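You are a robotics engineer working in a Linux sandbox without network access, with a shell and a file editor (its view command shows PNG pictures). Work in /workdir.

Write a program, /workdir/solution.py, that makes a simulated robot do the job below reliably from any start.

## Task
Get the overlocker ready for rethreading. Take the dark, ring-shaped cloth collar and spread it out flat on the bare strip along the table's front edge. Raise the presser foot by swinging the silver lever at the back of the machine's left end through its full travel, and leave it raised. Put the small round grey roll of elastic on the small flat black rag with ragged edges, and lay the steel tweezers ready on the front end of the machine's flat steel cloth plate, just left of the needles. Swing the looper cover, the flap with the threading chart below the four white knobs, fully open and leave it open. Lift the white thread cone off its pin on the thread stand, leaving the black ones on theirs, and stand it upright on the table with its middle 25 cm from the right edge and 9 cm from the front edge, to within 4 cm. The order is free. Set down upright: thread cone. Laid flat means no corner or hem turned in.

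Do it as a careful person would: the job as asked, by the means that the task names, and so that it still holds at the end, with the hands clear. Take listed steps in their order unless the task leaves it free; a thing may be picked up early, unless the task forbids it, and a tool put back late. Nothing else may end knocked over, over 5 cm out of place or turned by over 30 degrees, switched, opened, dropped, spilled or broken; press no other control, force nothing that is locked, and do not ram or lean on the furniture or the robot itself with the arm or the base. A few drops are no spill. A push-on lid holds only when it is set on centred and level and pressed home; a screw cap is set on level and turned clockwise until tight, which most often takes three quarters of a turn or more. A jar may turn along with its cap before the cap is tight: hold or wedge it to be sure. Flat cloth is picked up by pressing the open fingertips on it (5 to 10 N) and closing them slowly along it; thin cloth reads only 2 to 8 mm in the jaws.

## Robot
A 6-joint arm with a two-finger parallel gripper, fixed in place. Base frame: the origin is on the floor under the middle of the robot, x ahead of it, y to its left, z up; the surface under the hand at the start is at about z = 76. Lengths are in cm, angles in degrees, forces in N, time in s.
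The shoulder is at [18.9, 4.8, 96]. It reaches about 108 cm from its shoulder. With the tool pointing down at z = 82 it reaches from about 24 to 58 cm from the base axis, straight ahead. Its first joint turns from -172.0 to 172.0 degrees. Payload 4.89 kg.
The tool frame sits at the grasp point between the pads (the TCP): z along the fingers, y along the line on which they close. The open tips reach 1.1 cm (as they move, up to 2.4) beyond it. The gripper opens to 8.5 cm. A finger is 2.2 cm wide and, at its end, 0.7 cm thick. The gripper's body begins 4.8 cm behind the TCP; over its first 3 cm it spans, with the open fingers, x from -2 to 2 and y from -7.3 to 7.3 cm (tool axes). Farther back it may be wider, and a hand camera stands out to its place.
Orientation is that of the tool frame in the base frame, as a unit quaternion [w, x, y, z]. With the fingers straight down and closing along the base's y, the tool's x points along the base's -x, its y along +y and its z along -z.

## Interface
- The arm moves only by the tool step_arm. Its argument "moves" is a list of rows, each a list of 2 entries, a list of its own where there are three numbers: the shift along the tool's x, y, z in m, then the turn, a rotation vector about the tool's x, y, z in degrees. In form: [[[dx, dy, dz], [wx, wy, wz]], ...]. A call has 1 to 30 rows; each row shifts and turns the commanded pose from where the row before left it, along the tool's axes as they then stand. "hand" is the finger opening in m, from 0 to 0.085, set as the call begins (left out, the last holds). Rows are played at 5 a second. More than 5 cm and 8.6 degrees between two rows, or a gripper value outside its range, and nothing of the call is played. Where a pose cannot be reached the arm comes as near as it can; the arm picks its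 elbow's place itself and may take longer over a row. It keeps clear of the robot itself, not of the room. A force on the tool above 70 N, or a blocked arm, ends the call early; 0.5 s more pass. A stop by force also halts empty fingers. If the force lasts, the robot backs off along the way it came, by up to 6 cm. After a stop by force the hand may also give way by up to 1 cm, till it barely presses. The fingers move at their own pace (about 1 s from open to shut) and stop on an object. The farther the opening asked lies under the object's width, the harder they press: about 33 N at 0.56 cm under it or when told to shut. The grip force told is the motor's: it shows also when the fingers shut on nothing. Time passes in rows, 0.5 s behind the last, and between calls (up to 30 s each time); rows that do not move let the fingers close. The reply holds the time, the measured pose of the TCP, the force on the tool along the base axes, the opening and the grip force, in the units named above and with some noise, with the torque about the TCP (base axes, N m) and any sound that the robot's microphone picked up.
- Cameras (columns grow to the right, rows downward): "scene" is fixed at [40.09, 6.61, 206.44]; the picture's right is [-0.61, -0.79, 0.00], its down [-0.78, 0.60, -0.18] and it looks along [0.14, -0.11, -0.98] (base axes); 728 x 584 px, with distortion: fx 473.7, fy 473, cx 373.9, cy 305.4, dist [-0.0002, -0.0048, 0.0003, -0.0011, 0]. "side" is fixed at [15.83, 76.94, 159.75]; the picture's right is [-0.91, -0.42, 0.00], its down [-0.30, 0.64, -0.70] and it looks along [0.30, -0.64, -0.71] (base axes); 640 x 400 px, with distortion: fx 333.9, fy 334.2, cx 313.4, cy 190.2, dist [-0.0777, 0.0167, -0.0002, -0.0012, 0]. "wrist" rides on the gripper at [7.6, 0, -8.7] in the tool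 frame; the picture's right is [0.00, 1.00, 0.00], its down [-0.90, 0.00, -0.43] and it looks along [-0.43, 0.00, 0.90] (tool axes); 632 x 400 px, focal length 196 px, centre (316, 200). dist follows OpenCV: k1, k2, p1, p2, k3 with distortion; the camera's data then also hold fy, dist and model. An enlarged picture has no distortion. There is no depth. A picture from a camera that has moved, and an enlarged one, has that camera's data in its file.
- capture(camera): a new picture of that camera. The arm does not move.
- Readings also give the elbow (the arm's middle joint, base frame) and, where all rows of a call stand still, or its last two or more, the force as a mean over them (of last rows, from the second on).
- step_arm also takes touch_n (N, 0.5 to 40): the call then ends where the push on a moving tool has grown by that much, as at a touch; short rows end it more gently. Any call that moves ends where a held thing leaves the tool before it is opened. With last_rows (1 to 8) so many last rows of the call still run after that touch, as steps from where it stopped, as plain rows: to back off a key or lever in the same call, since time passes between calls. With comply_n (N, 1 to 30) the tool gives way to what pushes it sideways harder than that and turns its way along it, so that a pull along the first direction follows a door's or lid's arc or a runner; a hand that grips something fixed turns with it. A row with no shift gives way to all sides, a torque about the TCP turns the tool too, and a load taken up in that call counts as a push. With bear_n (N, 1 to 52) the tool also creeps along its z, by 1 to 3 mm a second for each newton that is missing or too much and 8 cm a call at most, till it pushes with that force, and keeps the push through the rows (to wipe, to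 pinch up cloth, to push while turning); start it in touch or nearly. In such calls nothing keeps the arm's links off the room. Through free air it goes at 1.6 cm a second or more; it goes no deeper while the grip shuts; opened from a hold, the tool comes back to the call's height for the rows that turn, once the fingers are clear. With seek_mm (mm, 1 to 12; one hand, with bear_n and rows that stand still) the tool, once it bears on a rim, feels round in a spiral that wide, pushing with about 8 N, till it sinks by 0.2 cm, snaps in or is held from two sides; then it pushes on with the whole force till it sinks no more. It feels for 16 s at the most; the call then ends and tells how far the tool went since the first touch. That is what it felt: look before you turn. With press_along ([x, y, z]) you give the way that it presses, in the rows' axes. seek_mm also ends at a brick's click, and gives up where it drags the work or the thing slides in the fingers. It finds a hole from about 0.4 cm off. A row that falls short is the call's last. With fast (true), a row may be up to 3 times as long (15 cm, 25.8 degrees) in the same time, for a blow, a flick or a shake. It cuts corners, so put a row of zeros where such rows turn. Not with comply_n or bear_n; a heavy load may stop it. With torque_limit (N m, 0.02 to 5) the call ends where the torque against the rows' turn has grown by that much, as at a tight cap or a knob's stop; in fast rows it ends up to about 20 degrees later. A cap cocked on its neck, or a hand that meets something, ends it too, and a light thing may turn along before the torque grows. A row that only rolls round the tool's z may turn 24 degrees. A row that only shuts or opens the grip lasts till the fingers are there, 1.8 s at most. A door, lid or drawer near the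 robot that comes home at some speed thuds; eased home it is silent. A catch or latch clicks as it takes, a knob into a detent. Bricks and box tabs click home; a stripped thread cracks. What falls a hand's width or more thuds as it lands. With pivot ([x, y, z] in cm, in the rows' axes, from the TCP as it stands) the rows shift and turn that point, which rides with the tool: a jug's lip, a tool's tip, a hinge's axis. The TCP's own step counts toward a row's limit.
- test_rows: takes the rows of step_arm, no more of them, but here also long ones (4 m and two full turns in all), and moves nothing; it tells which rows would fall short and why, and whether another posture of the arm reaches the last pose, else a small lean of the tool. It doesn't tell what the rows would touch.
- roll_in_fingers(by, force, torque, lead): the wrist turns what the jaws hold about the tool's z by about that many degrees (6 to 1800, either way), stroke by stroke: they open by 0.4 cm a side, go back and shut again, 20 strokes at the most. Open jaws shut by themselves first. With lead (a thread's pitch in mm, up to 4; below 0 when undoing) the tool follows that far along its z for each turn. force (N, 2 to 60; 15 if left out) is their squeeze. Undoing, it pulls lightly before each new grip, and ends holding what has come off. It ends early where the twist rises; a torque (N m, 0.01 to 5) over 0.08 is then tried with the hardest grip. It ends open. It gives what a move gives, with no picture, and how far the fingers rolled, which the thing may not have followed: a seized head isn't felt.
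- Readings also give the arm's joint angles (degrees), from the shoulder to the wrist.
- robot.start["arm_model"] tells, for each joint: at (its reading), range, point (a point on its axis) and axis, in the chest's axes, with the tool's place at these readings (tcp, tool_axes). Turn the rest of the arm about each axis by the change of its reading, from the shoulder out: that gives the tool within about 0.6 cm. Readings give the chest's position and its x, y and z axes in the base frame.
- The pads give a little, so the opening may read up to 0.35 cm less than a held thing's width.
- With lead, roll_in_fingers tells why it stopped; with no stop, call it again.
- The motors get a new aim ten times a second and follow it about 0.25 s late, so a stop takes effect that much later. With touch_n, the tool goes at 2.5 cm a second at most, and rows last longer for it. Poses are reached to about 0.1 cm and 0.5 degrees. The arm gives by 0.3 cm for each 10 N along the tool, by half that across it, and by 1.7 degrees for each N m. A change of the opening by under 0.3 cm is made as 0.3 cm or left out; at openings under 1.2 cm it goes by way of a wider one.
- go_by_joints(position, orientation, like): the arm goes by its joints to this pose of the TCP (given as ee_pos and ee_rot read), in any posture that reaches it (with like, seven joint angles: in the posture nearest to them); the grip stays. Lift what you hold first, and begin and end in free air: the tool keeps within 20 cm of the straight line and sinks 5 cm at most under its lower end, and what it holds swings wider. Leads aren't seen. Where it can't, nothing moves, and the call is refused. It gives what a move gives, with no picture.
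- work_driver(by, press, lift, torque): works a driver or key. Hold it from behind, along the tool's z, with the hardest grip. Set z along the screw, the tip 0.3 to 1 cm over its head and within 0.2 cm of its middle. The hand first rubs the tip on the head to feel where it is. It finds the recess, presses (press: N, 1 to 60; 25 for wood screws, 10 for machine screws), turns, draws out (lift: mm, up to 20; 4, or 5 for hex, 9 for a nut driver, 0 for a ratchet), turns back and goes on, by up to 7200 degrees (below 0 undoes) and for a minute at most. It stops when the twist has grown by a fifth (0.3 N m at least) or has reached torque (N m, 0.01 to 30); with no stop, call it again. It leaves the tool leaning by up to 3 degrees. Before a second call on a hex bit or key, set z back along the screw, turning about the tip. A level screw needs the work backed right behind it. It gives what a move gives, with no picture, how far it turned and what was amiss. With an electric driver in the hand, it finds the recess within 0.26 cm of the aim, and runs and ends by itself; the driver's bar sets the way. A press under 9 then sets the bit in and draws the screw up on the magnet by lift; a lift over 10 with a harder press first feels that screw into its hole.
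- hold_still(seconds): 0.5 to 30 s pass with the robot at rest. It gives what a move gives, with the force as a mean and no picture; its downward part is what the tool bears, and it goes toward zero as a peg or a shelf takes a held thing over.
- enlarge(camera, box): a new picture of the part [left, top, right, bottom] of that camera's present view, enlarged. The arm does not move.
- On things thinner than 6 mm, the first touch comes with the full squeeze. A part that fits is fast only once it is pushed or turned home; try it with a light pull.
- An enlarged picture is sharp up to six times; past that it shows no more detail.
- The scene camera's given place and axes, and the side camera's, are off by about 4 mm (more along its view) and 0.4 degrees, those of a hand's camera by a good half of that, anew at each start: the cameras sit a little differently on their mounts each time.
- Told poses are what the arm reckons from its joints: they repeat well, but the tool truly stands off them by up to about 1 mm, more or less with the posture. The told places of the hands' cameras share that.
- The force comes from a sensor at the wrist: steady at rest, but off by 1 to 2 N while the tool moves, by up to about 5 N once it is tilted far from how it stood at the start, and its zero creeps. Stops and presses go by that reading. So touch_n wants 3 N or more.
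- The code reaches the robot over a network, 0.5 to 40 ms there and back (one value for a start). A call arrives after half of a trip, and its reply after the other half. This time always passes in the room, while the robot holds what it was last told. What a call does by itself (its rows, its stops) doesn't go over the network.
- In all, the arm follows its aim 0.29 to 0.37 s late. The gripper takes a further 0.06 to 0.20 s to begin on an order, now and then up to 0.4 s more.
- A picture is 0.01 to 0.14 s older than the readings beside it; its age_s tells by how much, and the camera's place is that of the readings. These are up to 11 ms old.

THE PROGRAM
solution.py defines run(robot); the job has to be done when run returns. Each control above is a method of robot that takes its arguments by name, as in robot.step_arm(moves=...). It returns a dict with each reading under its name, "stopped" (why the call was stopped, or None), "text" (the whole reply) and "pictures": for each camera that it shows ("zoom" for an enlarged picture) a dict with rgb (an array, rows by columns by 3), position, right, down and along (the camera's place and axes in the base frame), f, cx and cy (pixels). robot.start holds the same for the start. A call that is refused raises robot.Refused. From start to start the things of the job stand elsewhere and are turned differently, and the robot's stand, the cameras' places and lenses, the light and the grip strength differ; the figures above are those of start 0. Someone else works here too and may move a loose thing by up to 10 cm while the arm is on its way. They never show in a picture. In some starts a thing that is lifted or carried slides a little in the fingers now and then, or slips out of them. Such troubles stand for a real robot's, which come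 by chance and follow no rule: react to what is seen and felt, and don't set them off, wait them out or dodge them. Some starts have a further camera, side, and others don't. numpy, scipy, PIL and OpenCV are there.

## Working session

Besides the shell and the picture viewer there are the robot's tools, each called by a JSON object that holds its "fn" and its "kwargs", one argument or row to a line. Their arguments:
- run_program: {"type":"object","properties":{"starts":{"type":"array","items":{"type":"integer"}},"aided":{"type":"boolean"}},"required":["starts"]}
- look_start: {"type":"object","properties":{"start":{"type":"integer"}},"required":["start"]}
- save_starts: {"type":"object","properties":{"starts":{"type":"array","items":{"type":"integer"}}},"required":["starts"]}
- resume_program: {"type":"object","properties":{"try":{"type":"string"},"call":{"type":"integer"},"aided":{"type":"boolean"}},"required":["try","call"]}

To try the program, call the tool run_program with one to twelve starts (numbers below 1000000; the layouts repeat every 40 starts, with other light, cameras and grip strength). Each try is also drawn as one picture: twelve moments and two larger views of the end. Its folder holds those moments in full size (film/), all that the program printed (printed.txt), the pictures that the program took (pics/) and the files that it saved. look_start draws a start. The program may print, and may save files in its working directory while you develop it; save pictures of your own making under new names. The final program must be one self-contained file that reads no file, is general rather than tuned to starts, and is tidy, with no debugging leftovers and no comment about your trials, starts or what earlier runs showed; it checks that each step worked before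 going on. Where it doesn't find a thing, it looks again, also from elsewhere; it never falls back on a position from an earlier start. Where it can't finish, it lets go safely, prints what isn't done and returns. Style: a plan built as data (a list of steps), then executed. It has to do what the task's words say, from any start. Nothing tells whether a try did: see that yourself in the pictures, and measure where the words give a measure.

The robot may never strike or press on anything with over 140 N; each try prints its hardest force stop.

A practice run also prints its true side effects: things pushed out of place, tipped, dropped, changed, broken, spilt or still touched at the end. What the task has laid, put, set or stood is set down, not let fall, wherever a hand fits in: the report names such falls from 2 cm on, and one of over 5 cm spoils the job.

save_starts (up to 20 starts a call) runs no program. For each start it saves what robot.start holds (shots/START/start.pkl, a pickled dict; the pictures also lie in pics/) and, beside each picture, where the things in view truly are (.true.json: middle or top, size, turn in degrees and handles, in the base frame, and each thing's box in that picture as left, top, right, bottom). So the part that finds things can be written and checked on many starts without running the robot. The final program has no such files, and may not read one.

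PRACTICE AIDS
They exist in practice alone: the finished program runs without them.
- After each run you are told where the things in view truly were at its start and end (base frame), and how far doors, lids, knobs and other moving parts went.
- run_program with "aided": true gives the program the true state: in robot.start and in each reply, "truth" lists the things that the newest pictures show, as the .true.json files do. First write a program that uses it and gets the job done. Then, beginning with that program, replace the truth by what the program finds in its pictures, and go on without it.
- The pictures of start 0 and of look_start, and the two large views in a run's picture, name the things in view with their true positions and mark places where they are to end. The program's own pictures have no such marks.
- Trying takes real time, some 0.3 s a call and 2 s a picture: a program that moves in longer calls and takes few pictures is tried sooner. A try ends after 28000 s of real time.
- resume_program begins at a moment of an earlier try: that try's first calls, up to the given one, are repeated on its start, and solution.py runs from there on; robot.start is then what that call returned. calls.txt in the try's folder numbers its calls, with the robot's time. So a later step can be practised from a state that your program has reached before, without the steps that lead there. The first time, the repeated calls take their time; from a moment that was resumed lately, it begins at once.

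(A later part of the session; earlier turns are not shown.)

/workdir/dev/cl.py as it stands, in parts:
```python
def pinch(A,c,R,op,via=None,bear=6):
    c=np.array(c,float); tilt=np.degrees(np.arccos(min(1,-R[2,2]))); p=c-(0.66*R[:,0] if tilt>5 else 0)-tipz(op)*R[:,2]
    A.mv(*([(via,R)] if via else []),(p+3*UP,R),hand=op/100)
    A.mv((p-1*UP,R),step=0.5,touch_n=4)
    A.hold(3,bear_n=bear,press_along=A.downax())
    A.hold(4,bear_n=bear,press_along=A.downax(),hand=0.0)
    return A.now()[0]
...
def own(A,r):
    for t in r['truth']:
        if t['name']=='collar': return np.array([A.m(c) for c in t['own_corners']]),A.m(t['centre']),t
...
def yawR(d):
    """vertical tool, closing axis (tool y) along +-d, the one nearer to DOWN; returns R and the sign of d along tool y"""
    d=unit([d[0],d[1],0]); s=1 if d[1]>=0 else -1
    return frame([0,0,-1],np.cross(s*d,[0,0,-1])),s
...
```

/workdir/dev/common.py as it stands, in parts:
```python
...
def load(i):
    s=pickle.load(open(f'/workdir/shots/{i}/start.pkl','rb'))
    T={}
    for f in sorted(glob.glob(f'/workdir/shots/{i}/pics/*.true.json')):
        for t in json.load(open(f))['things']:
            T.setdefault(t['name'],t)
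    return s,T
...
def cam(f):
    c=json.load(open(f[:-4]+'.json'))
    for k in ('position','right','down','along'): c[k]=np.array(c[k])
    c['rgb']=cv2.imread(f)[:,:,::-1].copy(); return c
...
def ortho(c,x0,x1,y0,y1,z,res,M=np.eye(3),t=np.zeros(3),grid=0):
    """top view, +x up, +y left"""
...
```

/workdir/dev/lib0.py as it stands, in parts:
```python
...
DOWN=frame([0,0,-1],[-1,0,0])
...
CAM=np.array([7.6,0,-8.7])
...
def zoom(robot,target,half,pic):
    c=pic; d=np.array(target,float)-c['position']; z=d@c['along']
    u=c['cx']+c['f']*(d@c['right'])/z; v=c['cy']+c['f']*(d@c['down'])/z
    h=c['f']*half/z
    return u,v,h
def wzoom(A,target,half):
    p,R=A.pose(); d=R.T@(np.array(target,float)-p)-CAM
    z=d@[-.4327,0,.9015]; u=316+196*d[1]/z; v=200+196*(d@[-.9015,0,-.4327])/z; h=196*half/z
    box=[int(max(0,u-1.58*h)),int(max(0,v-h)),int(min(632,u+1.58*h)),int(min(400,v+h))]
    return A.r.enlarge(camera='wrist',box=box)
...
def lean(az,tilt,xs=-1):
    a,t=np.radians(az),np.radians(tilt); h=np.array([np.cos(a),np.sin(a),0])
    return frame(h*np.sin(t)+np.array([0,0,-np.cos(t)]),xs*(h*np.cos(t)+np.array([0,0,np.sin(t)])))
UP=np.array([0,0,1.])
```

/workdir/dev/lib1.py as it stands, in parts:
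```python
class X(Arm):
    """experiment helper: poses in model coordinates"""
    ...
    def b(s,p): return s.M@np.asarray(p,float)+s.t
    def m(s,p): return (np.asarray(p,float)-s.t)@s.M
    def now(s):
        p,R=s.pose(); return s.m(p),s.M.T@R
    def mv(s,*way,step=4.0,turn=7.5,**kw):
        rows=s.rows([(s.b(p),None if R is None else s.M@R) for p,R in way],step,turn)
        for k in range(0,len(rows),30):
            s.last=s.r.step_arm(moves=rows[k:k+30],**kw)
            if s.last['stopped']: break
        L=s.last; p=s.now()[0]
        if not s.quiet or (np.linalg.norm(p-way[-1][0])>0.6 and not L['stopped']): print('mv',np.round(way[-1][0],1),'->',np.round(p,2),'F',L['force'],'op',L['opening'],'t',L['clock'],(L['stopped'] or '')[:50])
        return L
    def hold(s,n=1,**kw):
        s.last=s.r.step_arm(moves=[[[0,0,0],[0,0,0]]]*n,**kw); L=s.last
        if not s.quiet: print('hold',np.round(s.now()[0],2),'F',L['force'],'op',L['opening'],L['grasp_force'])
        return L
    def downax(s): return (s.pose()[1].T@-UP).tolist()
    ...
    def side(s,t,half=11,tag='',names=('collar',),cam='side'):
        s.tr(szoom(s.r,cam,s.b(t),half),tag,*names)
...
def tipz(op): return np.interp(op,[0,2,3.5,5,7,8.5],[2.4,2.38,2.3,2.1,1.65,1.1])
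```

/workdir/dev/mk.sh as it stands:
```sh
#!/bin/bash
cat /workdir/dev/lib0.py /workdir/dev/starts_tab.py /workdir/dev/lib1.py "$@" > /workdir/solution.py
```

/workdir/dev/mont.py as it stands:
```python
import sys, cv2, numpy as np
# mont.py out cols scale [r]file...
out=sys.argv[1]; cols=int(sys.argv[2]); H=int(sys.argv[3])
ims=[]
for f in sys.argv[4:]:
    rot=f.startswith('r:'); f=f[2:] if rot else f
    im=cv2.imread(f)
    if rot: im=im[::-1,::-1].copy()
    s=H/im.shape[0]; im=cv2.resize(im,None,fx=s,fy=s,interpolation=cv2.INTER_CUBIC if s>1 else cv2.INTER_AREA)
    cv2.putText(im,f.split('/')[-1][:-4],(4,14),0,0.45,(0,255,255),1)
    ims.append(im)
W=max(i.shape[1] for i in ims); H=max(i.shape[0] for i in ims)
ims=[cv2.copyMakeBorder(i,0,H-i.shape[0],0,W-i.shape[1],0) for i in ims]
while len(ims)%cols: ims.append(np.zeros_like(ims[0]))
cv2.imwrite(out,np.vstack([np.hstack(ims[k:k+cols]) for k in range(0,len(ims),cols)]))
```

```bash
cd /workdir; cat dev/e7.py; cat runs/010_start10/printed.txt | grep -v "^mv\|^hold" | cut -c1-200; ls runs/010_start10/pics/*zoom.png | wc -l; python3 dev/mont.py dev/m.png 5 220 $(ls runs/010_start10/pics/*_zoom.png | head -25)
```

```text
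def find(A,name,c):
    r=wzoom(A,A.b(c),10)
    return [t for t in r['truth'] if t['name']==name][0]
def grasp_low(A,c,R,op):
    tilt=np.degrees(np.arccos(min(1,-R[2,2]))); low=1.1*np.sin(np.radians(tilt))
    p=np.array([c[0],c[1],76+low+0.15])-2.4*R[:,2]
    A.mv((p+6*UP,R),hand=op/100); A.mv((p+1*UP,R),step=1.5); A.mv((p,R),step=0.4,touch_n=4)
    A.hold(4,hand=0.0); return p
def run(robot):
    A=X(robot); T={t['name']:t for t in robot.start['truth']}
    A.mv(([45,-24,105],DOWN)); A.mv(([56,-27,92],DOWN)); A.wrist([57,-27,76],8,'',('tweezers',))
    # roll
    c=A.m(T['elastic roll']['centre']); p=grasp_low(A,c,DOWN,6)
    A.mv((p+4*UP,DOWN),([50,-40,82.5],DOWN),([60.3,-47.2,82],DOWN),step=2.5); A.mv(([60.3,-47.2,77.5],DOWN),step=0.4,touch_n=3)
    A.hold(3,hand=0.055); A.mv(([60.3,-47.2,86],DOWN),([52,-35,90],DOWN)); A.wrist([60,-47,76],8,'',('elastic roll','rag'))
    # collar out of the way
    A.mv(([45,-10,100],DOWN)); A.quiet=True
    R=lean(0,30); p=pinch(A,[62.5,-6.2,82.6],R,2.4,[50,-5,100])
    A.mv((p+[-1,1,5],R),(p+[-5,3,13],R),step=1.5); lay(A,-1,[36,22,76],15,17,shots=False); top2(A,[36,22,76],'collar'); A.quiet=False
    # tweezers
    c=A.m(T['tweezers']['centre']); az=T['tweezers']['yaw']; R=lean(az,25)
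    A.mv(([48,-20,95],R)); p=grasp_low(A,c,R,2.0); A.wrist(c,6,'',('tweezers',))
    A.mv((p+4*UP,R),step=1.5); R2=lean(-25,25); g=np.array([67,-6,82.5+0.46+0.15])-2.4*R2[:,2]
    A.mv(([48,-15,84],R2),(g+[-13,6,2.5],R2),step=3); A.wrist(A.now()[0],8,'',('tweezers',)); A.mv((g+[0,0,2],R2),step=2); A.mv((g-0.6*UP,R2),step=0.3,touch_n=3)
    A.hold(3,hand=0.025); A.mv((g-R2[:,2]*3+UP*2,R2),step=1); A.mv((g+[-10,5,6],R2)); A.wrist([67,-6,82.5],8,'',('tweezers',))
    # lever
    R=lean(-90,10); A.mv(([60,8,104],R),([83,2,104],R),hand=0.0)
    def pad(a,r=6.2,h=0.5):
        a=np.radians(a); return np.array([83.1,-9+r*np.cos(a)+h*np.sin(a),95-r*np.sin(a)+h*np.cos(a)])-2.4*R[:,2]
    A.mv((pad(-15),R),step=2); A.wrist([83,-3,95],5,'',('foot lifter lever',))
    for a in (0,10,20,30,36,42,48):
        L=A.mv((pad(a),R),step=0.4,touch_n=12); L=A.hold(2)
        if L['force'][2]>20: break
    print(L['text'][-200:]); A.wrist([83,-3,92],5,'',('foot lifter lever',))
    A.mv((A.now()[0]+[0,2,2],R),([83,2,104],R),step=1.5); A.wrist([83,-3,92],6,'',('foot lifter lever',))
    A.mv(([60,8,104],R),([48,-10,100],DOWN))
    # cover
    R=lean(0,55); 
    def tab(a,R,dx=-0.25,dz=11.35):
        a=np.radians(a); f=np.array([66.4+dx*np.cos(a)-dz*np.sin(a),-26.8,77.7+dz*np.cos(a)+dx*np.sin(a)])
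        return f+1.1*R[:,0]-2.3*R[:,2]
    A.mv((tab(0,R)+[-6,0,0],R),hand=0.05); A.wrist([66,-27,89],5,'',('looper cover',))
    A.mv((tab(0,R)+[-1.5,0,0.6],R),step=2);A.mv((tab(0,R)+[1.0,0,0.6],R),step=0.3,touch_n=4); p=A.now()[0]; d=p-[0.3,0,0]-tab(0,R); print('offset',d)
    A.mv((p-[0.3,0,0],R)); A.hold(4,hand=0.02); A.wrist([66,-27,89],5,'',('looper cover',))
    for a in (3,6,10,20,30,40):
        ca,sa=np.cos(np.radians(a)),np.sin(np.radians(a))
        A.mv((tab(a,R,-0.25+d[0]-0.5*a/40,11.35+d[2]),R),step=0.5); A.hold(2)
    A.wrist([60,-27,86],6,'',('looper cover',))
    A.hold(3,hand=0.05); A.mv((A.now()[0]+[-8,0,8],R),step=2); A.wrist([60,-24,84],10,'',('looper cover',)); A.side([62,-24,84],12,'',())
    tweezers [ 57.2 -27.4  76.4] {'yaw': -82.0, 'tilt': 0}
    elastic roll [ 60.3 -47.2  76.7] {'yaw': -48.0, 'tilt': 0}
    rag [ 60.2 -47.3  76.1] {}
collar open 0.98 top 78.4 sides [11.5  3.6 15.6  9.2] diag [15.1 13. ]
    tweezers [ 56.8 -27.4  76.4] {'yaw': -84.0, 'tilt': 0}
    tweezers [ 56.8 -27.4  76.4] {'yaw': -84.0, 'tilt': 0}
    tweezers [ 56.8 -27.4  76.4] {'yaw': -84.0, 'tilt': 0}
    foot lifter lever [83.  -5.2 95. ] {'now': -0.0}
88.6]
elbow: [34.81, -0.2, 127.3]
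joints allow a turn about the tool's z of: [80.0, -260.0]
chest position: [-0.01, -0.01, 95.98]
chest axes: [[1.0, 0.0, 0.0001], [0.0, 1.0, 0.0], [-0.0001, 0.0, 1.0]]
    foot lifter lever [83.  -6.1 92.6] {'now': 40.0}
    foot lifter lever [83.  -6.1 92.6] {'now': 40.0}
    looper cover [ 66.7 -23.4  84.5] {'now': -0.0}
offset [ 0.15498378 -0.06        0.63184145]
    looper cover [ 66.7 -23.4  84.5] {'now': 0.0}
    looper cover [ 62.5 -23.4  83.2] {'now': 38.2}
    looper cover [ 62.5 -23.4  83.2] {'now': 38.2}
14
```

View /workdir/dev/m.png

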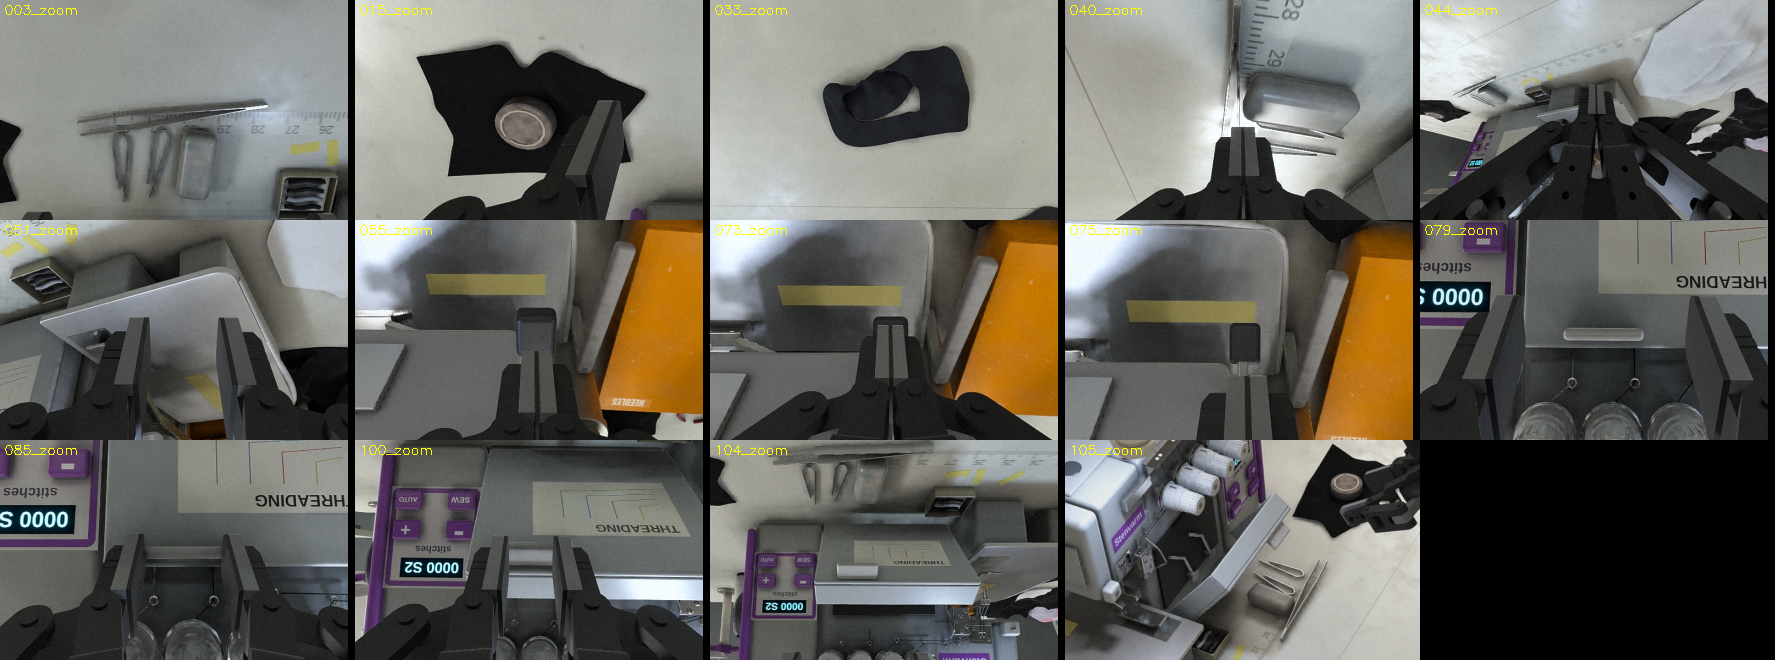

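```bash
cd /workdir; cat dev/e6.py; for r in 009_start13 009_start16; do grep -v "^mv\|^hold" runs/$r/printed.txt | cut -c1-200; done; python3 dev/mont.py dev/m.png 5 250 runs/009_start13/pics/*_zoom.png  runs/009_start16/pics/*_zoom.png; ls runs/009_start13/pics/*_zoom.png | wc -l
```

```text
def run(robot):
    A=X(robot); A.quiet=True; A.tr=lambda *a:None
    A.mv(([45,-5,112],DOWN))
    R=lean(0,30); p=pinch(A,[{13:62.5,16:62.9}[A.id],-6.2,82.6],R,2.4,[50,-5,100])
    A.mv((p+[-1,1,5],R),(p+[-5,3,13],R),step=1.5)
    c=[36,22,76]
    lay(A,-1,c,15,17); C,m=top2(A,c,'first')
    for (i,j,inset,op,hang) in {13:[(0,3,2.0,3.5,14),(1,2,1.0,2.4,15),(2,3,1.0,2.4,11),(0,1,1.0,2.4,11)],16:[(2,3,1.0,2.4,11),(0,3,2.0,3.5,14),(0,3,2.0,3.5,14),(1,2,1.0,2.4,15)]}[A.id]:
        mid=(C[i]+C[j])/2; e=C[i]-C[j]; n=unit([e[1],-e[0],0]); n*=np.sign(n@(mid-m)); R,s=yawR(n)
        q=mid-n*(inset-0.7); q[2]=76.2
        p=pinch(A,q,R,op); A.mv((p-n*3+UP*6,R),(p-n*5+UP*(hang+3),R),step=1.5)
        lay(A,s,c,hang,hang+2); C,m=top2(A,c,(i,j))
first open 1.0 top 78.3 sides [11.  11.3 15.4  9.1] diag [15.1 17.7]
(0, 3) open 1.0 top 77.4 sides [11.6 11.4 14.6  9. ] diag [15.2 17.6]
(1, 2) open 1.0 top 77.6 sides [11.5 11.1 15.5  9.1] diag [14.7 18.3]
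(2, 3) open 0.97 top 78.8 sides [11.5  7.4 10.8  9.1] diag [ 7.2 17.9]
(0, 1) open 0.97 top 78.8 sides [11.5  7.4 10.5  9.1] diag [ 7.4 17.7]
first open 0.85 top 78.0 sides [ 9.8  6.7 12.9  5.9] diag [11.5 13.9]
(2, 3) open 0.76 top 78.9 sides [4.  6.7 9.7 9.2] diag [ 5.8 12.7]
(0, 3) open 0.88 top 79.0 sides [ 7.7  7.5 14.9  5.7] diag [ 9.5 13. ]
(0, 3) open 0.63 top 78.4 sides [8.2 4.  9.7 5.6] diag [ 6.2 12.8]
(1, 2) open 1.0 top 77.8 sides [11.4  6.5 11.9  9. ] diag [ 6.5 18.3]
10
```

View /workdir/dev/m.png

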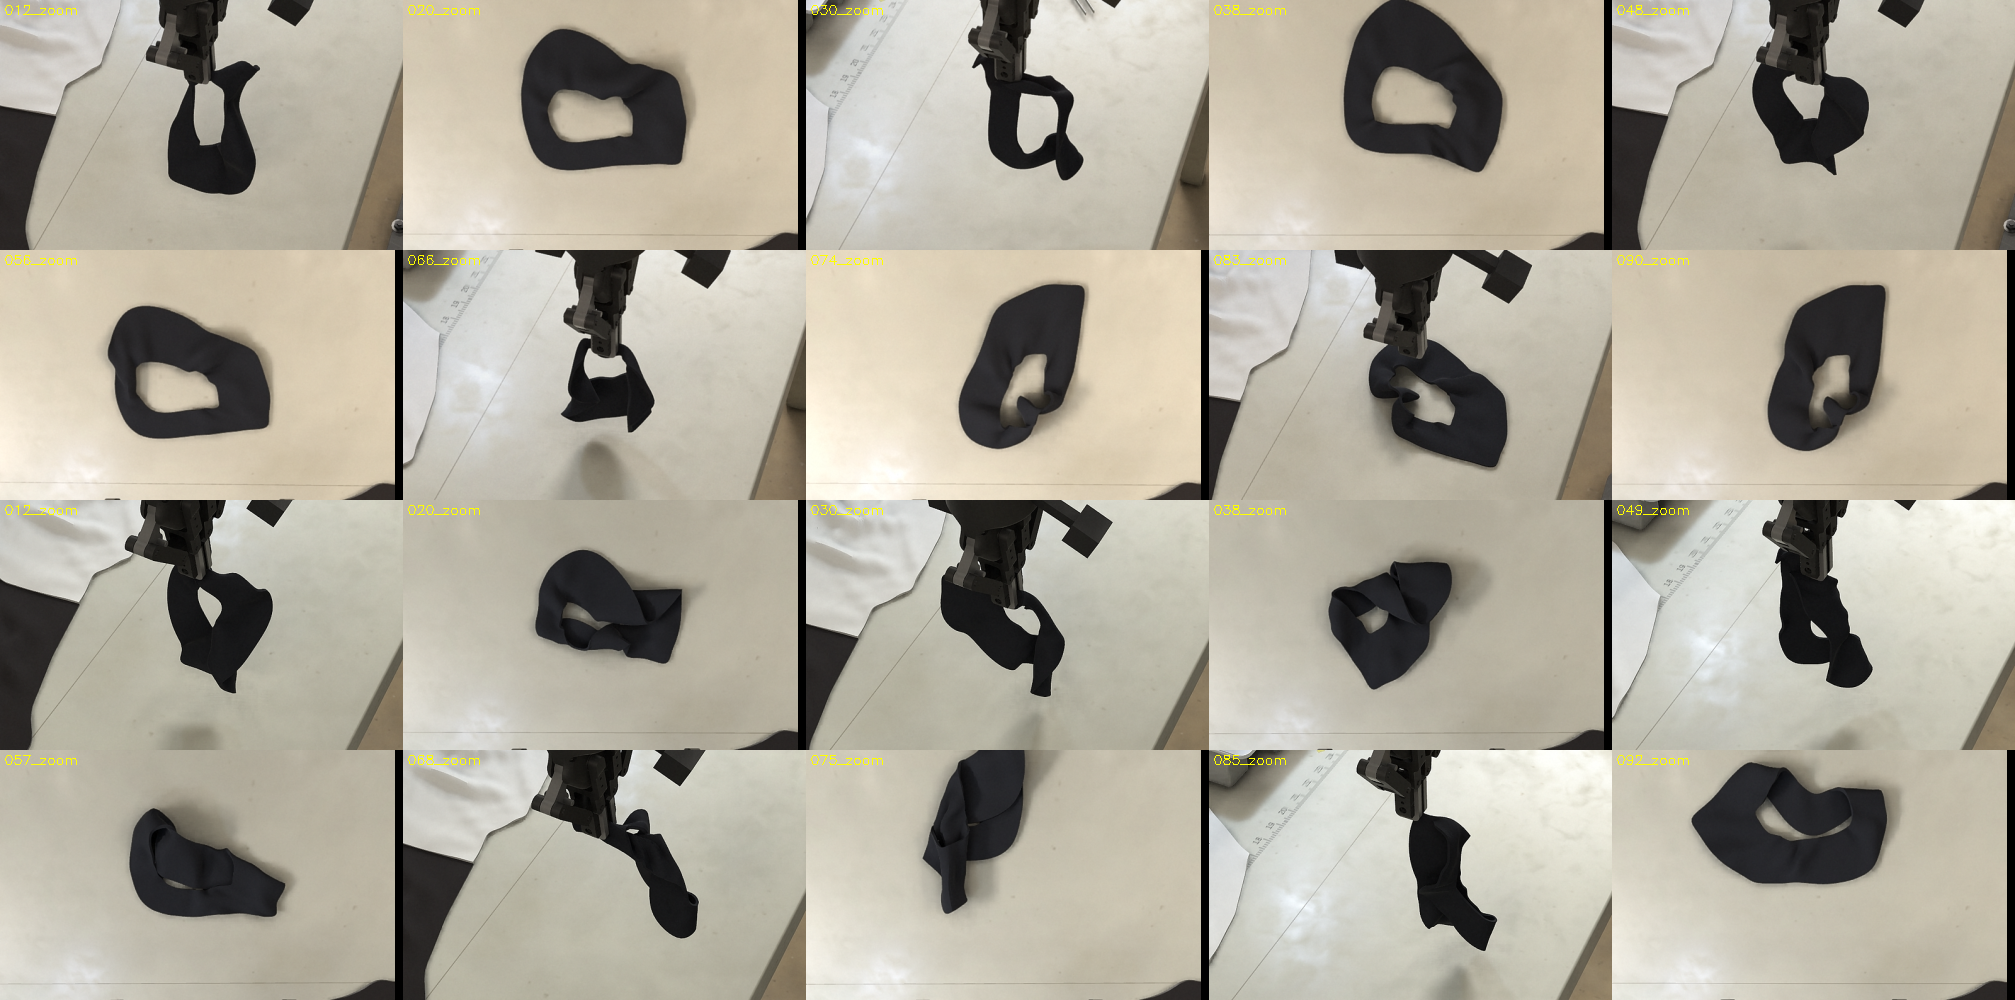

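```bash
cd /workdir; python3 - <<'E'
import glob,json,numpy as np
for f in sorted(glob.glob('runs/00[3-8]_*/pics/*zoom.json')):
    c=json.load(open(f)); p=np.array(c['position']); a=np.array(c['along'])
    if '_start0' in f:
        d=np.array([64,-2,80])-p; z=d@a
        u=c['cx']+c['f']*(d@c['right'])/z; v=c['cy']+c['f']*(d@c['down'])/z
        if z>0 and 150<u<500 and 80<v<330: print(f,np.round(p),round(c['f']/z,1))
E
```

```text
runs/003_start0/pics/003_zoom.json [ 16.  77. 160.] 9.8
runs/004_start0/pics/004_zoom.json [ 48. -48.  98.] 12.3
runs/004_start0/pics/023_zoom.json [ 45.  10. 100.] 25.1
runs/005_start0/pics/002_zoom.json [ 16.  77. 160.] 13.5
runs/005_start0/pics/010_zoom.json [ 16.  77. 160.] 18.1
runs/005_start0/pics/012_zoom.json [ 16.  77. 160.] 18.1
runs/005_start0/pics/014_zoom.json [ 16.  77. 160.] 17.5
runs/005_start0/pics/018_zoom.json [ 40.   7. 206.] 16.7
```

```bash
cd /workdir; cat > dev/e9.py <<'E'
def look(A,t,az,el,d,half,tag=''):
    """camera looks toward azimuth az, el degrees below level"""
    t=np.array(t,float); a,e=np.radians(az),np.radians(el); v=np.array([np.cos(a)*np.cos(e),np.sin(a)*np.cos(e),-np.sin(e)])
    R=lean(az,90-el-10); A.mv((t-v*d-R@CAM,R)); A.hold(1); return wzoom(A,A.b(t),half)
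def run(robot):
    A=X(robot); A.quiet=True; c=[63.5,-2,80]
    A.mv(([42,-10,110],DOWN))
    for az,el,d in ((20,35,24),(-5,35,24),(-40,35,24),(-80,35,24),(-90,60,22),(-45,65,22),(0,75,22)):
        look(A,c,az,el,d,7.5)
E
dev/mk.sh dev/e9.py
```

```text
(no output)
```

{"fn": "run_program", "kwargs": {
  "starts": [9]
}}

```text
start 9: the program ran to its end; ended at 21 s after 22 calls; force stops 0; side effects: none; picture: runs/015_start9/film.png
truly, at the start (base frame, cm): collar middle [63.3, -11.9, 80.2], its own corners [[61.8, -9.3, 76.1], [60.1, -16.4, 77.1], [66.8, -16.6, 82.6], [68.8, -7.6, 76.3]], 67% lying open; sewing table front top [35.5, -19.0, 76.0], turned -90.0 degrees; foot lifter lever middle [83.0, -15.2, 95.0], turned to -0.0 degrees (shut 0.0, open 40.0); elastic roll middle [51.8, -43.3, 76.6], turned -76.0 degrees; rag middle [60.2, -57.3, 76.2], its own corners [[58.2, -48.6, 76.1], [55.3, -63.9, 76.2], [65.9, -64.8, 76.1], [64.4, -50.1, 76.1]], 100% lying open; tweezers middle [42.8, -39.4, 76.4], turned 43.0 degrees; cloth plate top [66.0, -17.0, 82.5], turned -90.0 degrees; looper cover middle [66.7, -33.4, 84.5], turned to -0.0 degrees (shut 0.0, open 80.0); part-used thread cone middle [78.2, -67.4, 98.4], turned -30.0 degrees; lamp head middle [65.2, -22.2, 108.6], turned to 0.0 degrees (shut -50.0, open 50.0); right needle tension knob middle [65.8, -33.1, 93.7], turned to 0.0 degrees (shut -120.0, open 120.0); left needle tension knob middle [65.8, -29.9, 93.7], turned to 0.0 degrees (shut -120.0, open 120.0); lamp neck middle [74.7, -33.2, 105.2], turned to 0.0 degrees (shut -25.0, open 70.0); upper looper tension knob middle [65.8, -36.3, 93.7], turned to 0.0 degrees (shut -120.0, open 120.0); machine thread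 middle [70.7, -48.5, 106.5]; lower looper tension knob middle [65.8, -39.5, 93.7], turned to 0.0 degrees (shut -120.0, open 120.0)
truly, at the end (base frame, cm): collar middle [63.3, -11.9, 80.2], its own corners [[61.8, -9.3, 76.1], [60.1, -16.4, 77.1], [66.8, -16.6, 82.6], [68.8, -7.6, 76.3]], 67% lying open; sewing table front top [35.5, -19.0, 76.0], turned -90.0 degrees; foot lifter lever middle [83.0, -15.2, 95.0], turned to -0.0 degrees (shut 0.0, open 40.0); elastic roll middle [51.8, -43.3, 76.6], turned -76.0 degrees; rag middle [60.2, -57.3, 76.2], its own corners [[58.2, -48.6, 76.1], [55.3, -63.9, 76.2], [65.9, -64.8, 76.1], [64.4, -50.1, 76.1]], 100% lying open; tweezers middle [42.8, -39.4, 76.4], turned 43.0 degrees; cloth plate top [66.0, -17.0, 82.5], turned -90.0 degrees; looper cover middle [66.7, -33.4, 84.5], turned to -0.0 degrees (shut 0.0, open 80.0); part-used thread cone middle [78.2, -67.4, 98.4], turned -30.0 degrees; needle bar middle [69.1, -21.6, 87.6], slid to 0.0 (shut 0.0, open 2.0); foot pressure screw middle [75.8, -21.0, 100.6], turned to 0.0 degrees (shut -180.0, open 180.0); presser foot middle [74.9, -21.6, 84.7], slid to -0.0 (shut 0.0, open 0.8); left needle tension knob middle [65.8, -29.9, 93.7], turned to 0.0 degrees (shut -120.0, open 120.0); lamp head middle [65.2, -22.2, 108.6], turned to 0.0 degrees (shut -50.0, open 50.0); right needle tension knob middle [65.8, -33.1, 93.7], turned to 0.0 degrees (shut -120.0, open 120.0); oil plug middle [77.4, -30.5, 99.6], turned -90.0 degrees
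truly, parts that move: foot lifter lever turns from 0 (shut) to 40 (open) degrees: -0 at the start, -0 to -0 on the way, -0 at the end; looper cover turns from 0 (shut) to 80 (open) degrees: -0 at the start, -0 to -0 on the way, -0 at the end; lamp head turns from -50 (shut) to 50 (open) degrees: 0 at the start, 0 to 0 on the way, 0 at the end; right needle tension knob turns from -120 (shut) to 120 (open) degrees: 0 at the start, 0 to 0 on the way, 0 at the end; left needle tension knob turns from -120 (shut) to 120 (open) degrees: 0 at the start, 0 to 0 on the way, 0 at the end; lamp neck turns from -25 (shut) to 70 (open) degrees: 0 at the start, 0 to 0 on the way, 0 at the end; upper looper tension knob turns from -120 (shut) to 120 (open) degrees: 0 at the start, 0 to 0 on the way, 0 at the end; lower looper tension knob turns from -120 (shut) to 120 (open) degrees: 0 at the start, 0 to 0 on the way, 0 at the end
```

```bash
cd /workdir; cat runs/015_start9/printed.txt; python3 - <<'E'
import cv2,glob,numpy as np
ims=[]
for f in sorted(glob.glob('runs/015_start9/pics/*zoom.png')):
    im=cv2.imread(f)[::-1,::-1]; im=(255*(im/255.)**0.55).astype(np.uint8); ims.append(cv2.resize(im,(632,400))[:,60:572])
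ims.append(ims[0]*0)
cv2.imwrite('dev/m.png',np.vstack([np.hstack(ims[:4]),np.hstack(ims[4:8])]))
E
```

```text
(no output)
```

View /workdir/dev/m.png

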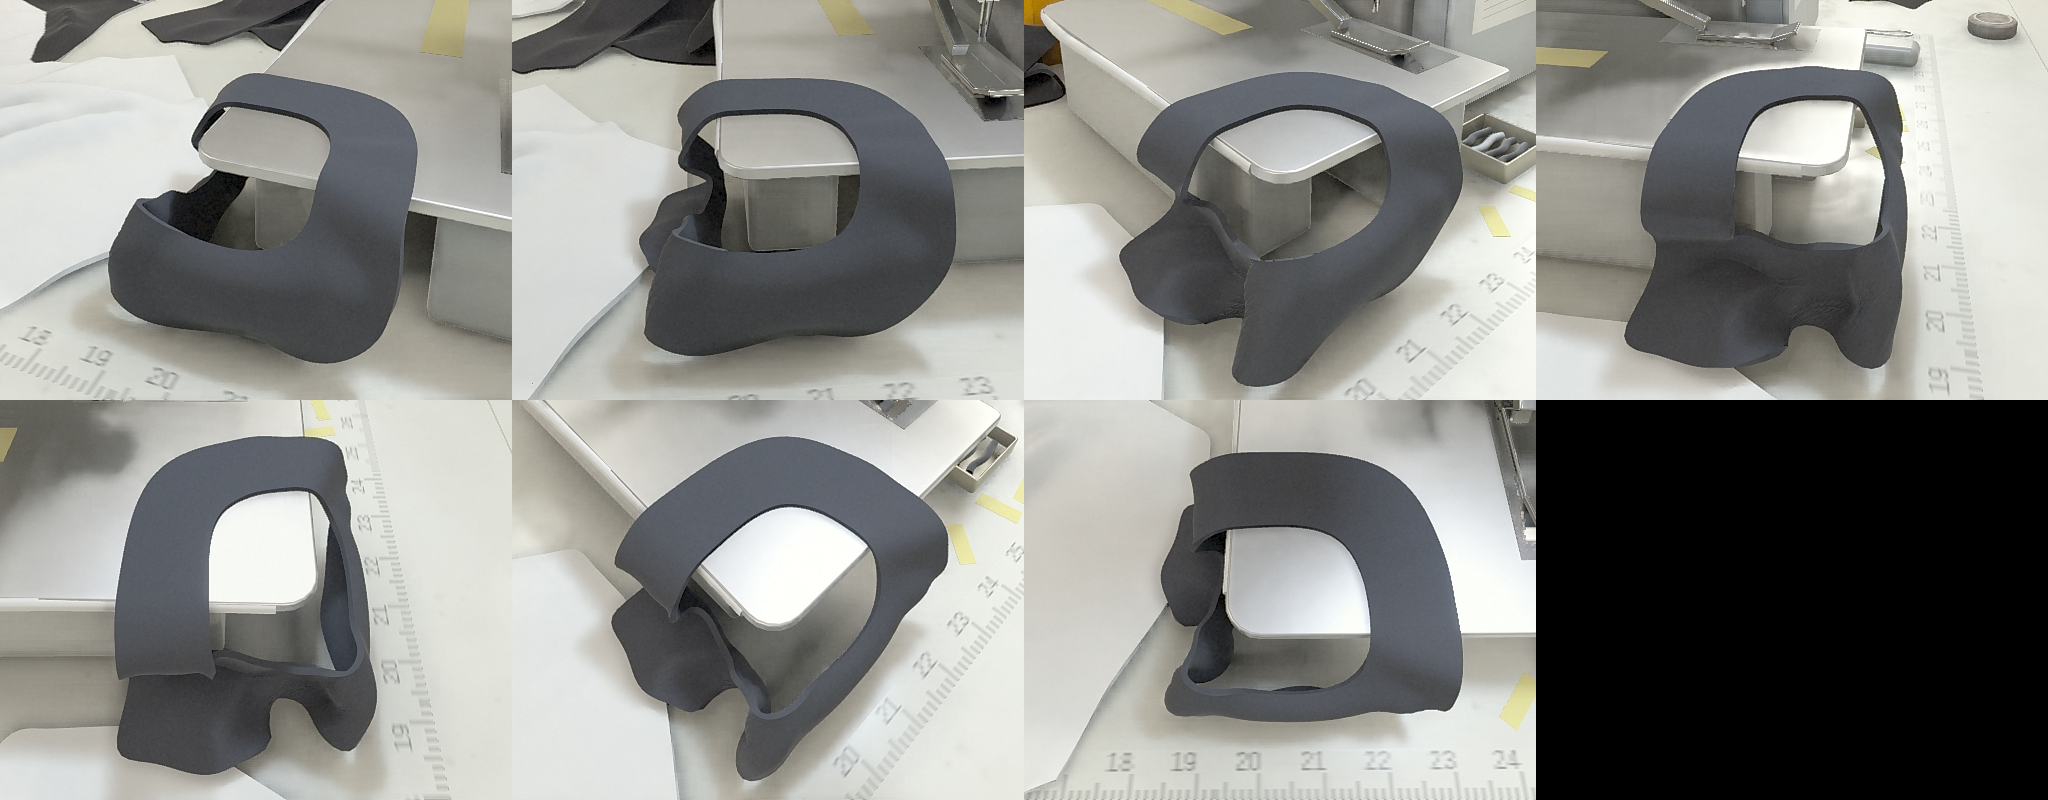

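```bash
cd /workdir/dev; python3 - <<'E'
from common import *
import glob
fs=sorted(glob.glob('/workdir/runs/015_start9/pics/*zoom.png')); ims=[]
for k in (6,5,4):
    c=cam(fs[k]); c['rgb']=(255*(c['rgb']/255.)**0.55).astype(np.uint8)
    ims.append(ortho(c,57,71,-10,5,82.8,0.025,np.eye(3),np.array([0,-10,0]),1))
cv2.imwrite('m.png',np.hstack(ims))
E
```

```text
(no output)
```

View /workdir/dev/m.png

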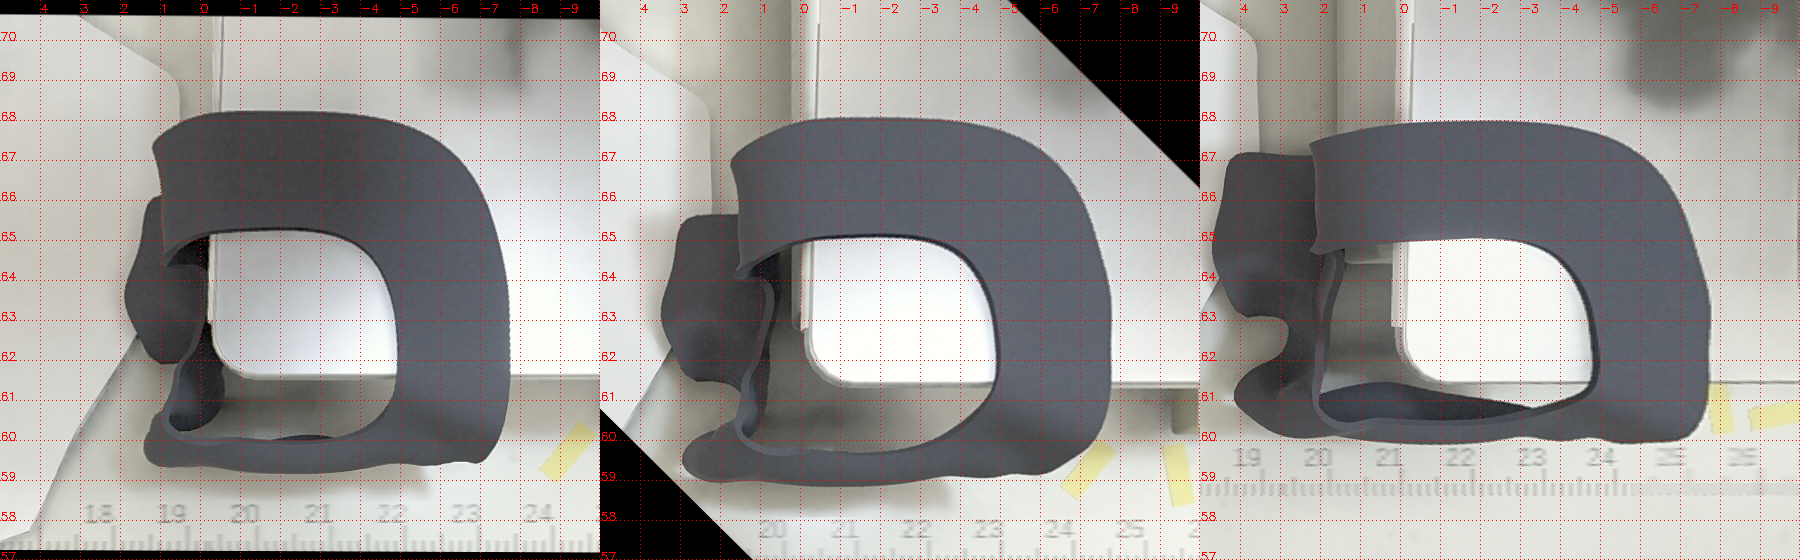

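```bash
cd /workdir; cat > dev/cl2.py <<'E'
RES=0.1
def ortho_m(A,c,cen,half,z):
    g=np.arange(-half,half,RES); X,Y=np.meshgrid(cen[0]+g,cen[1]+g,indexing='ij')
    P=np.c_[X.ravel(),Y.ravel(),np.full(X.size,z)]@A.M.T+A.t-c['position']; d=P@c['along']
    u=(c['cx']+c['f']*(P@c['right'])/d).reshape(X.shape).astype(np.float32); v=(c['cy']+c['f']*(P@c['down'])/d).reshape(X.shape).astype(np.float32)
    return cv2.remap(np.ascontiguousarray(c['rgb']),u,v,cv2.INTER_LINEAR,borderMode=cv2.BORDER_REPLICATE)
def see(A,cen):
    for k in range(2):
        A.mv(([cen[0]+6.5,cen[1],96],DOWN),hand=0.085); r=wzoom(A,A.b([cen[0],cen[1],76]),13.5); c=r['pictures']['zoom']
        im=ortho_m(A,c,cen,12.5,76.4); g=im.astype(float).mean(2); m=(g<0.42*np.percentile(g,70)).astype(np.uint8)
        n,lab,st,ce=cv2.connectedComponentsWithStats(m); i=1+np.argmax(st[1:,4]); m=(lab==i).astype(np.uint8)
        mid=np.array(cen[:2])-12.5+ce[i][::-1]*RES
        if not(m[0].any() or m[-1].any() or m[:,0].any() or m[:,-1].any()): break
        if k==0: cen=mid
    C,_,t=own(A,r); d=np.r_[np.linalg.norm(C-np.roll(C,-1,0),axis=1),np.linalg.norm(C[:2]-C[2:],axis=1)]
    err=np.max(np.array([11.5,11.2,15.4,9.1,15,17.8])-d)
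    return dict(im=im,m=m,o=np.array(cen[:2])-12.5,mid=mid,C=C,err=err,open=t['lies_open'],top=t['top_z'],area=m.sum()*RES**2)
def outline(S):
    from scipy.ndimage import gaussian_filter1d as gf
    c=max(cv2.findContours(S['m'],cv2.RETR_EXTERNAL,cv2.CHAIN_APPROX_NONE)[0],key=len)[:,0,::-1]*RES+S['o']
    s=gf(c,12,axis=0,mode='wrap'); t=np.roll(s,-3,0)-np.roll(s,3,0); n=np.c_[t[:,1],-t[:,0]]; n/=np.linalg.norm(n,axis=1)[:,None]
    if np.mean(np.sum(n*(c-c.mean(0)),1))<0: n=-n
    return c,n
def shake(A,kind):
    Z=[0,0,0]
    if kind=='v': rows=[[[0,0,-.07],Z],[Z,Z],[[0,0,.07],Z],[Z,Z]]*3
    if kind=='y': rows=[[[0,.03,0],Z],[[0,-.06,0],Z],[[0,.03,0],Z]]*5
    A.last=A.r.step_arm(moves=rows,fast=True); A.hold(5)
def lay2(A,s,c,hang,k,op,extra=0,shk=None,shots=False,step=2):
    R=DOWN; c=np.array([c[0],c[1],0.]); d=np.array([0,s,0.]); e=c+d*6.5
    a=e-d*(hang*k+extra)
    A.mv((a+[0,0,78.5+hang+3],R),step=3)
    if shk:
        if shots: A.hold(3); A.side(a+[0,0,87])
        shake(A,shk)
    else: A.hold(3)
    if shots: A.side(a+[0,0,87])
    A.mv((a+[0,0,78.5+hang],R),(e-d*extra+[0,0,80],R),(e+[0,0,79.4],R),step=step)
    p,R=A.now(); A.mv((p-2*UP,R),step=0.4,touch_n=4)
    A.hold(3,bear_n=4,press_along=A.downax(),hand=op/100)
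    A.mv((A.now()[0]+4*UP,R),step=2)
def pinch2(A,q,n,op):
    R,s=yawR(n); p=np.array([q[0],q[1],76.2+tipz(op)])
    A.mv((p+1.8*UP,R),hand=op/100); A.mv((p-1*UP,R),step=0.5,touch_n=4)
    A.hold(2,bear_n=6,press_along=A.downax()); L=A.hold(3,bear_n=6,press_along=A.downax(),hand=0.0)
    return A.now()[0],R,s,L['opening']
E
cat > dev/e10.py <<'E'
def run(robot):
    A=X(robot); A.quiet=True; A.tr=lambda *a:None; rng=np.random.default_rng(A.id); log=[]
    j1=A.m([6,0,0]); c=[38,22 if j1[1]<5 else 30]
    var={8:(62.2,-6.3,2.4,None),10:(62.2,-7.3,2.2,None),13:(62.2,-6.3,2.4,'v'),16:(62.2,-7.3,2.2,'y')}[A.id]
    A.mv(([45,-5,112],DOWN))
    R=lean(0,30); p=pinch(A,[var[0],var[1],82.6],R,var[2],[50,-5,100]); g=A.last['opening']
    A.mv((p+[-1,1,5],R),(p+[-5,3,13],R),step=1.5)
    lay2(A,-1,c,16,1.5,var[2],shk=var[3],shots=True); S=see(A,c); act=dict(first=var,grip=g)
    for it in range(14):
        print(it,act,'-> err %.1f open %.2f top %.1f area %.0f'%(S['err'],S['open'],S['top'],S['area']),'t',A.last['clock']); log.append((act,S))
        pickle.dump(log,open('log.pkl','wb'))
        P,N=outline(S); flat=S['err']<1.3
        if flat:
            which=rng.choice(['c1','c3','narrow','wide']); C=S['C'][:,:2]
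            t={'c1':C[1],'c3':C[3],'narrow':(C[1]+C[2])/2,'wide':(C[0]+C[3])/2}[which]; i=np.argmin(np.linalg.norm(P-t,axis=1))
        else:
            which='tip'; r=np.linalg.norm(P-S['mid'],axis=1); i=np.argmax(r+rng.normal(0,0.4,len(r)))
        inset=float(rng.choice([0.5,1.5])); op=2.4; shk=rng.choice([None,'v','y']) if not flat else None
        q=P[i]-N[i]*inset; p,R,s,g=pinch2(A,q,N[i],op); n=np.r_[N[i],0]
        act=dict(which=str(which),inset=inset,shk=shk,grip=g); S['q']=q; S['n']=N[i]
        A.mv((p-n*1+UP*6,R),(p-n*3+UP*19,R),step=3)
        lay2(A,s,c,16,1.5,op,shk=shk,shots=True); S=see(A,c)
    log.append((act,S)); pickle.dump(log,open('log.pkl','wb'))
    print(act,'-> err %.1f open %.2f top %.1f area %.0f'%(S['err'],S['open'],S['top'],S['area']))
E
dev/mk.sh dev/cl.py dev/cl2.py dev/e10.py
```

```text
(no output)
```

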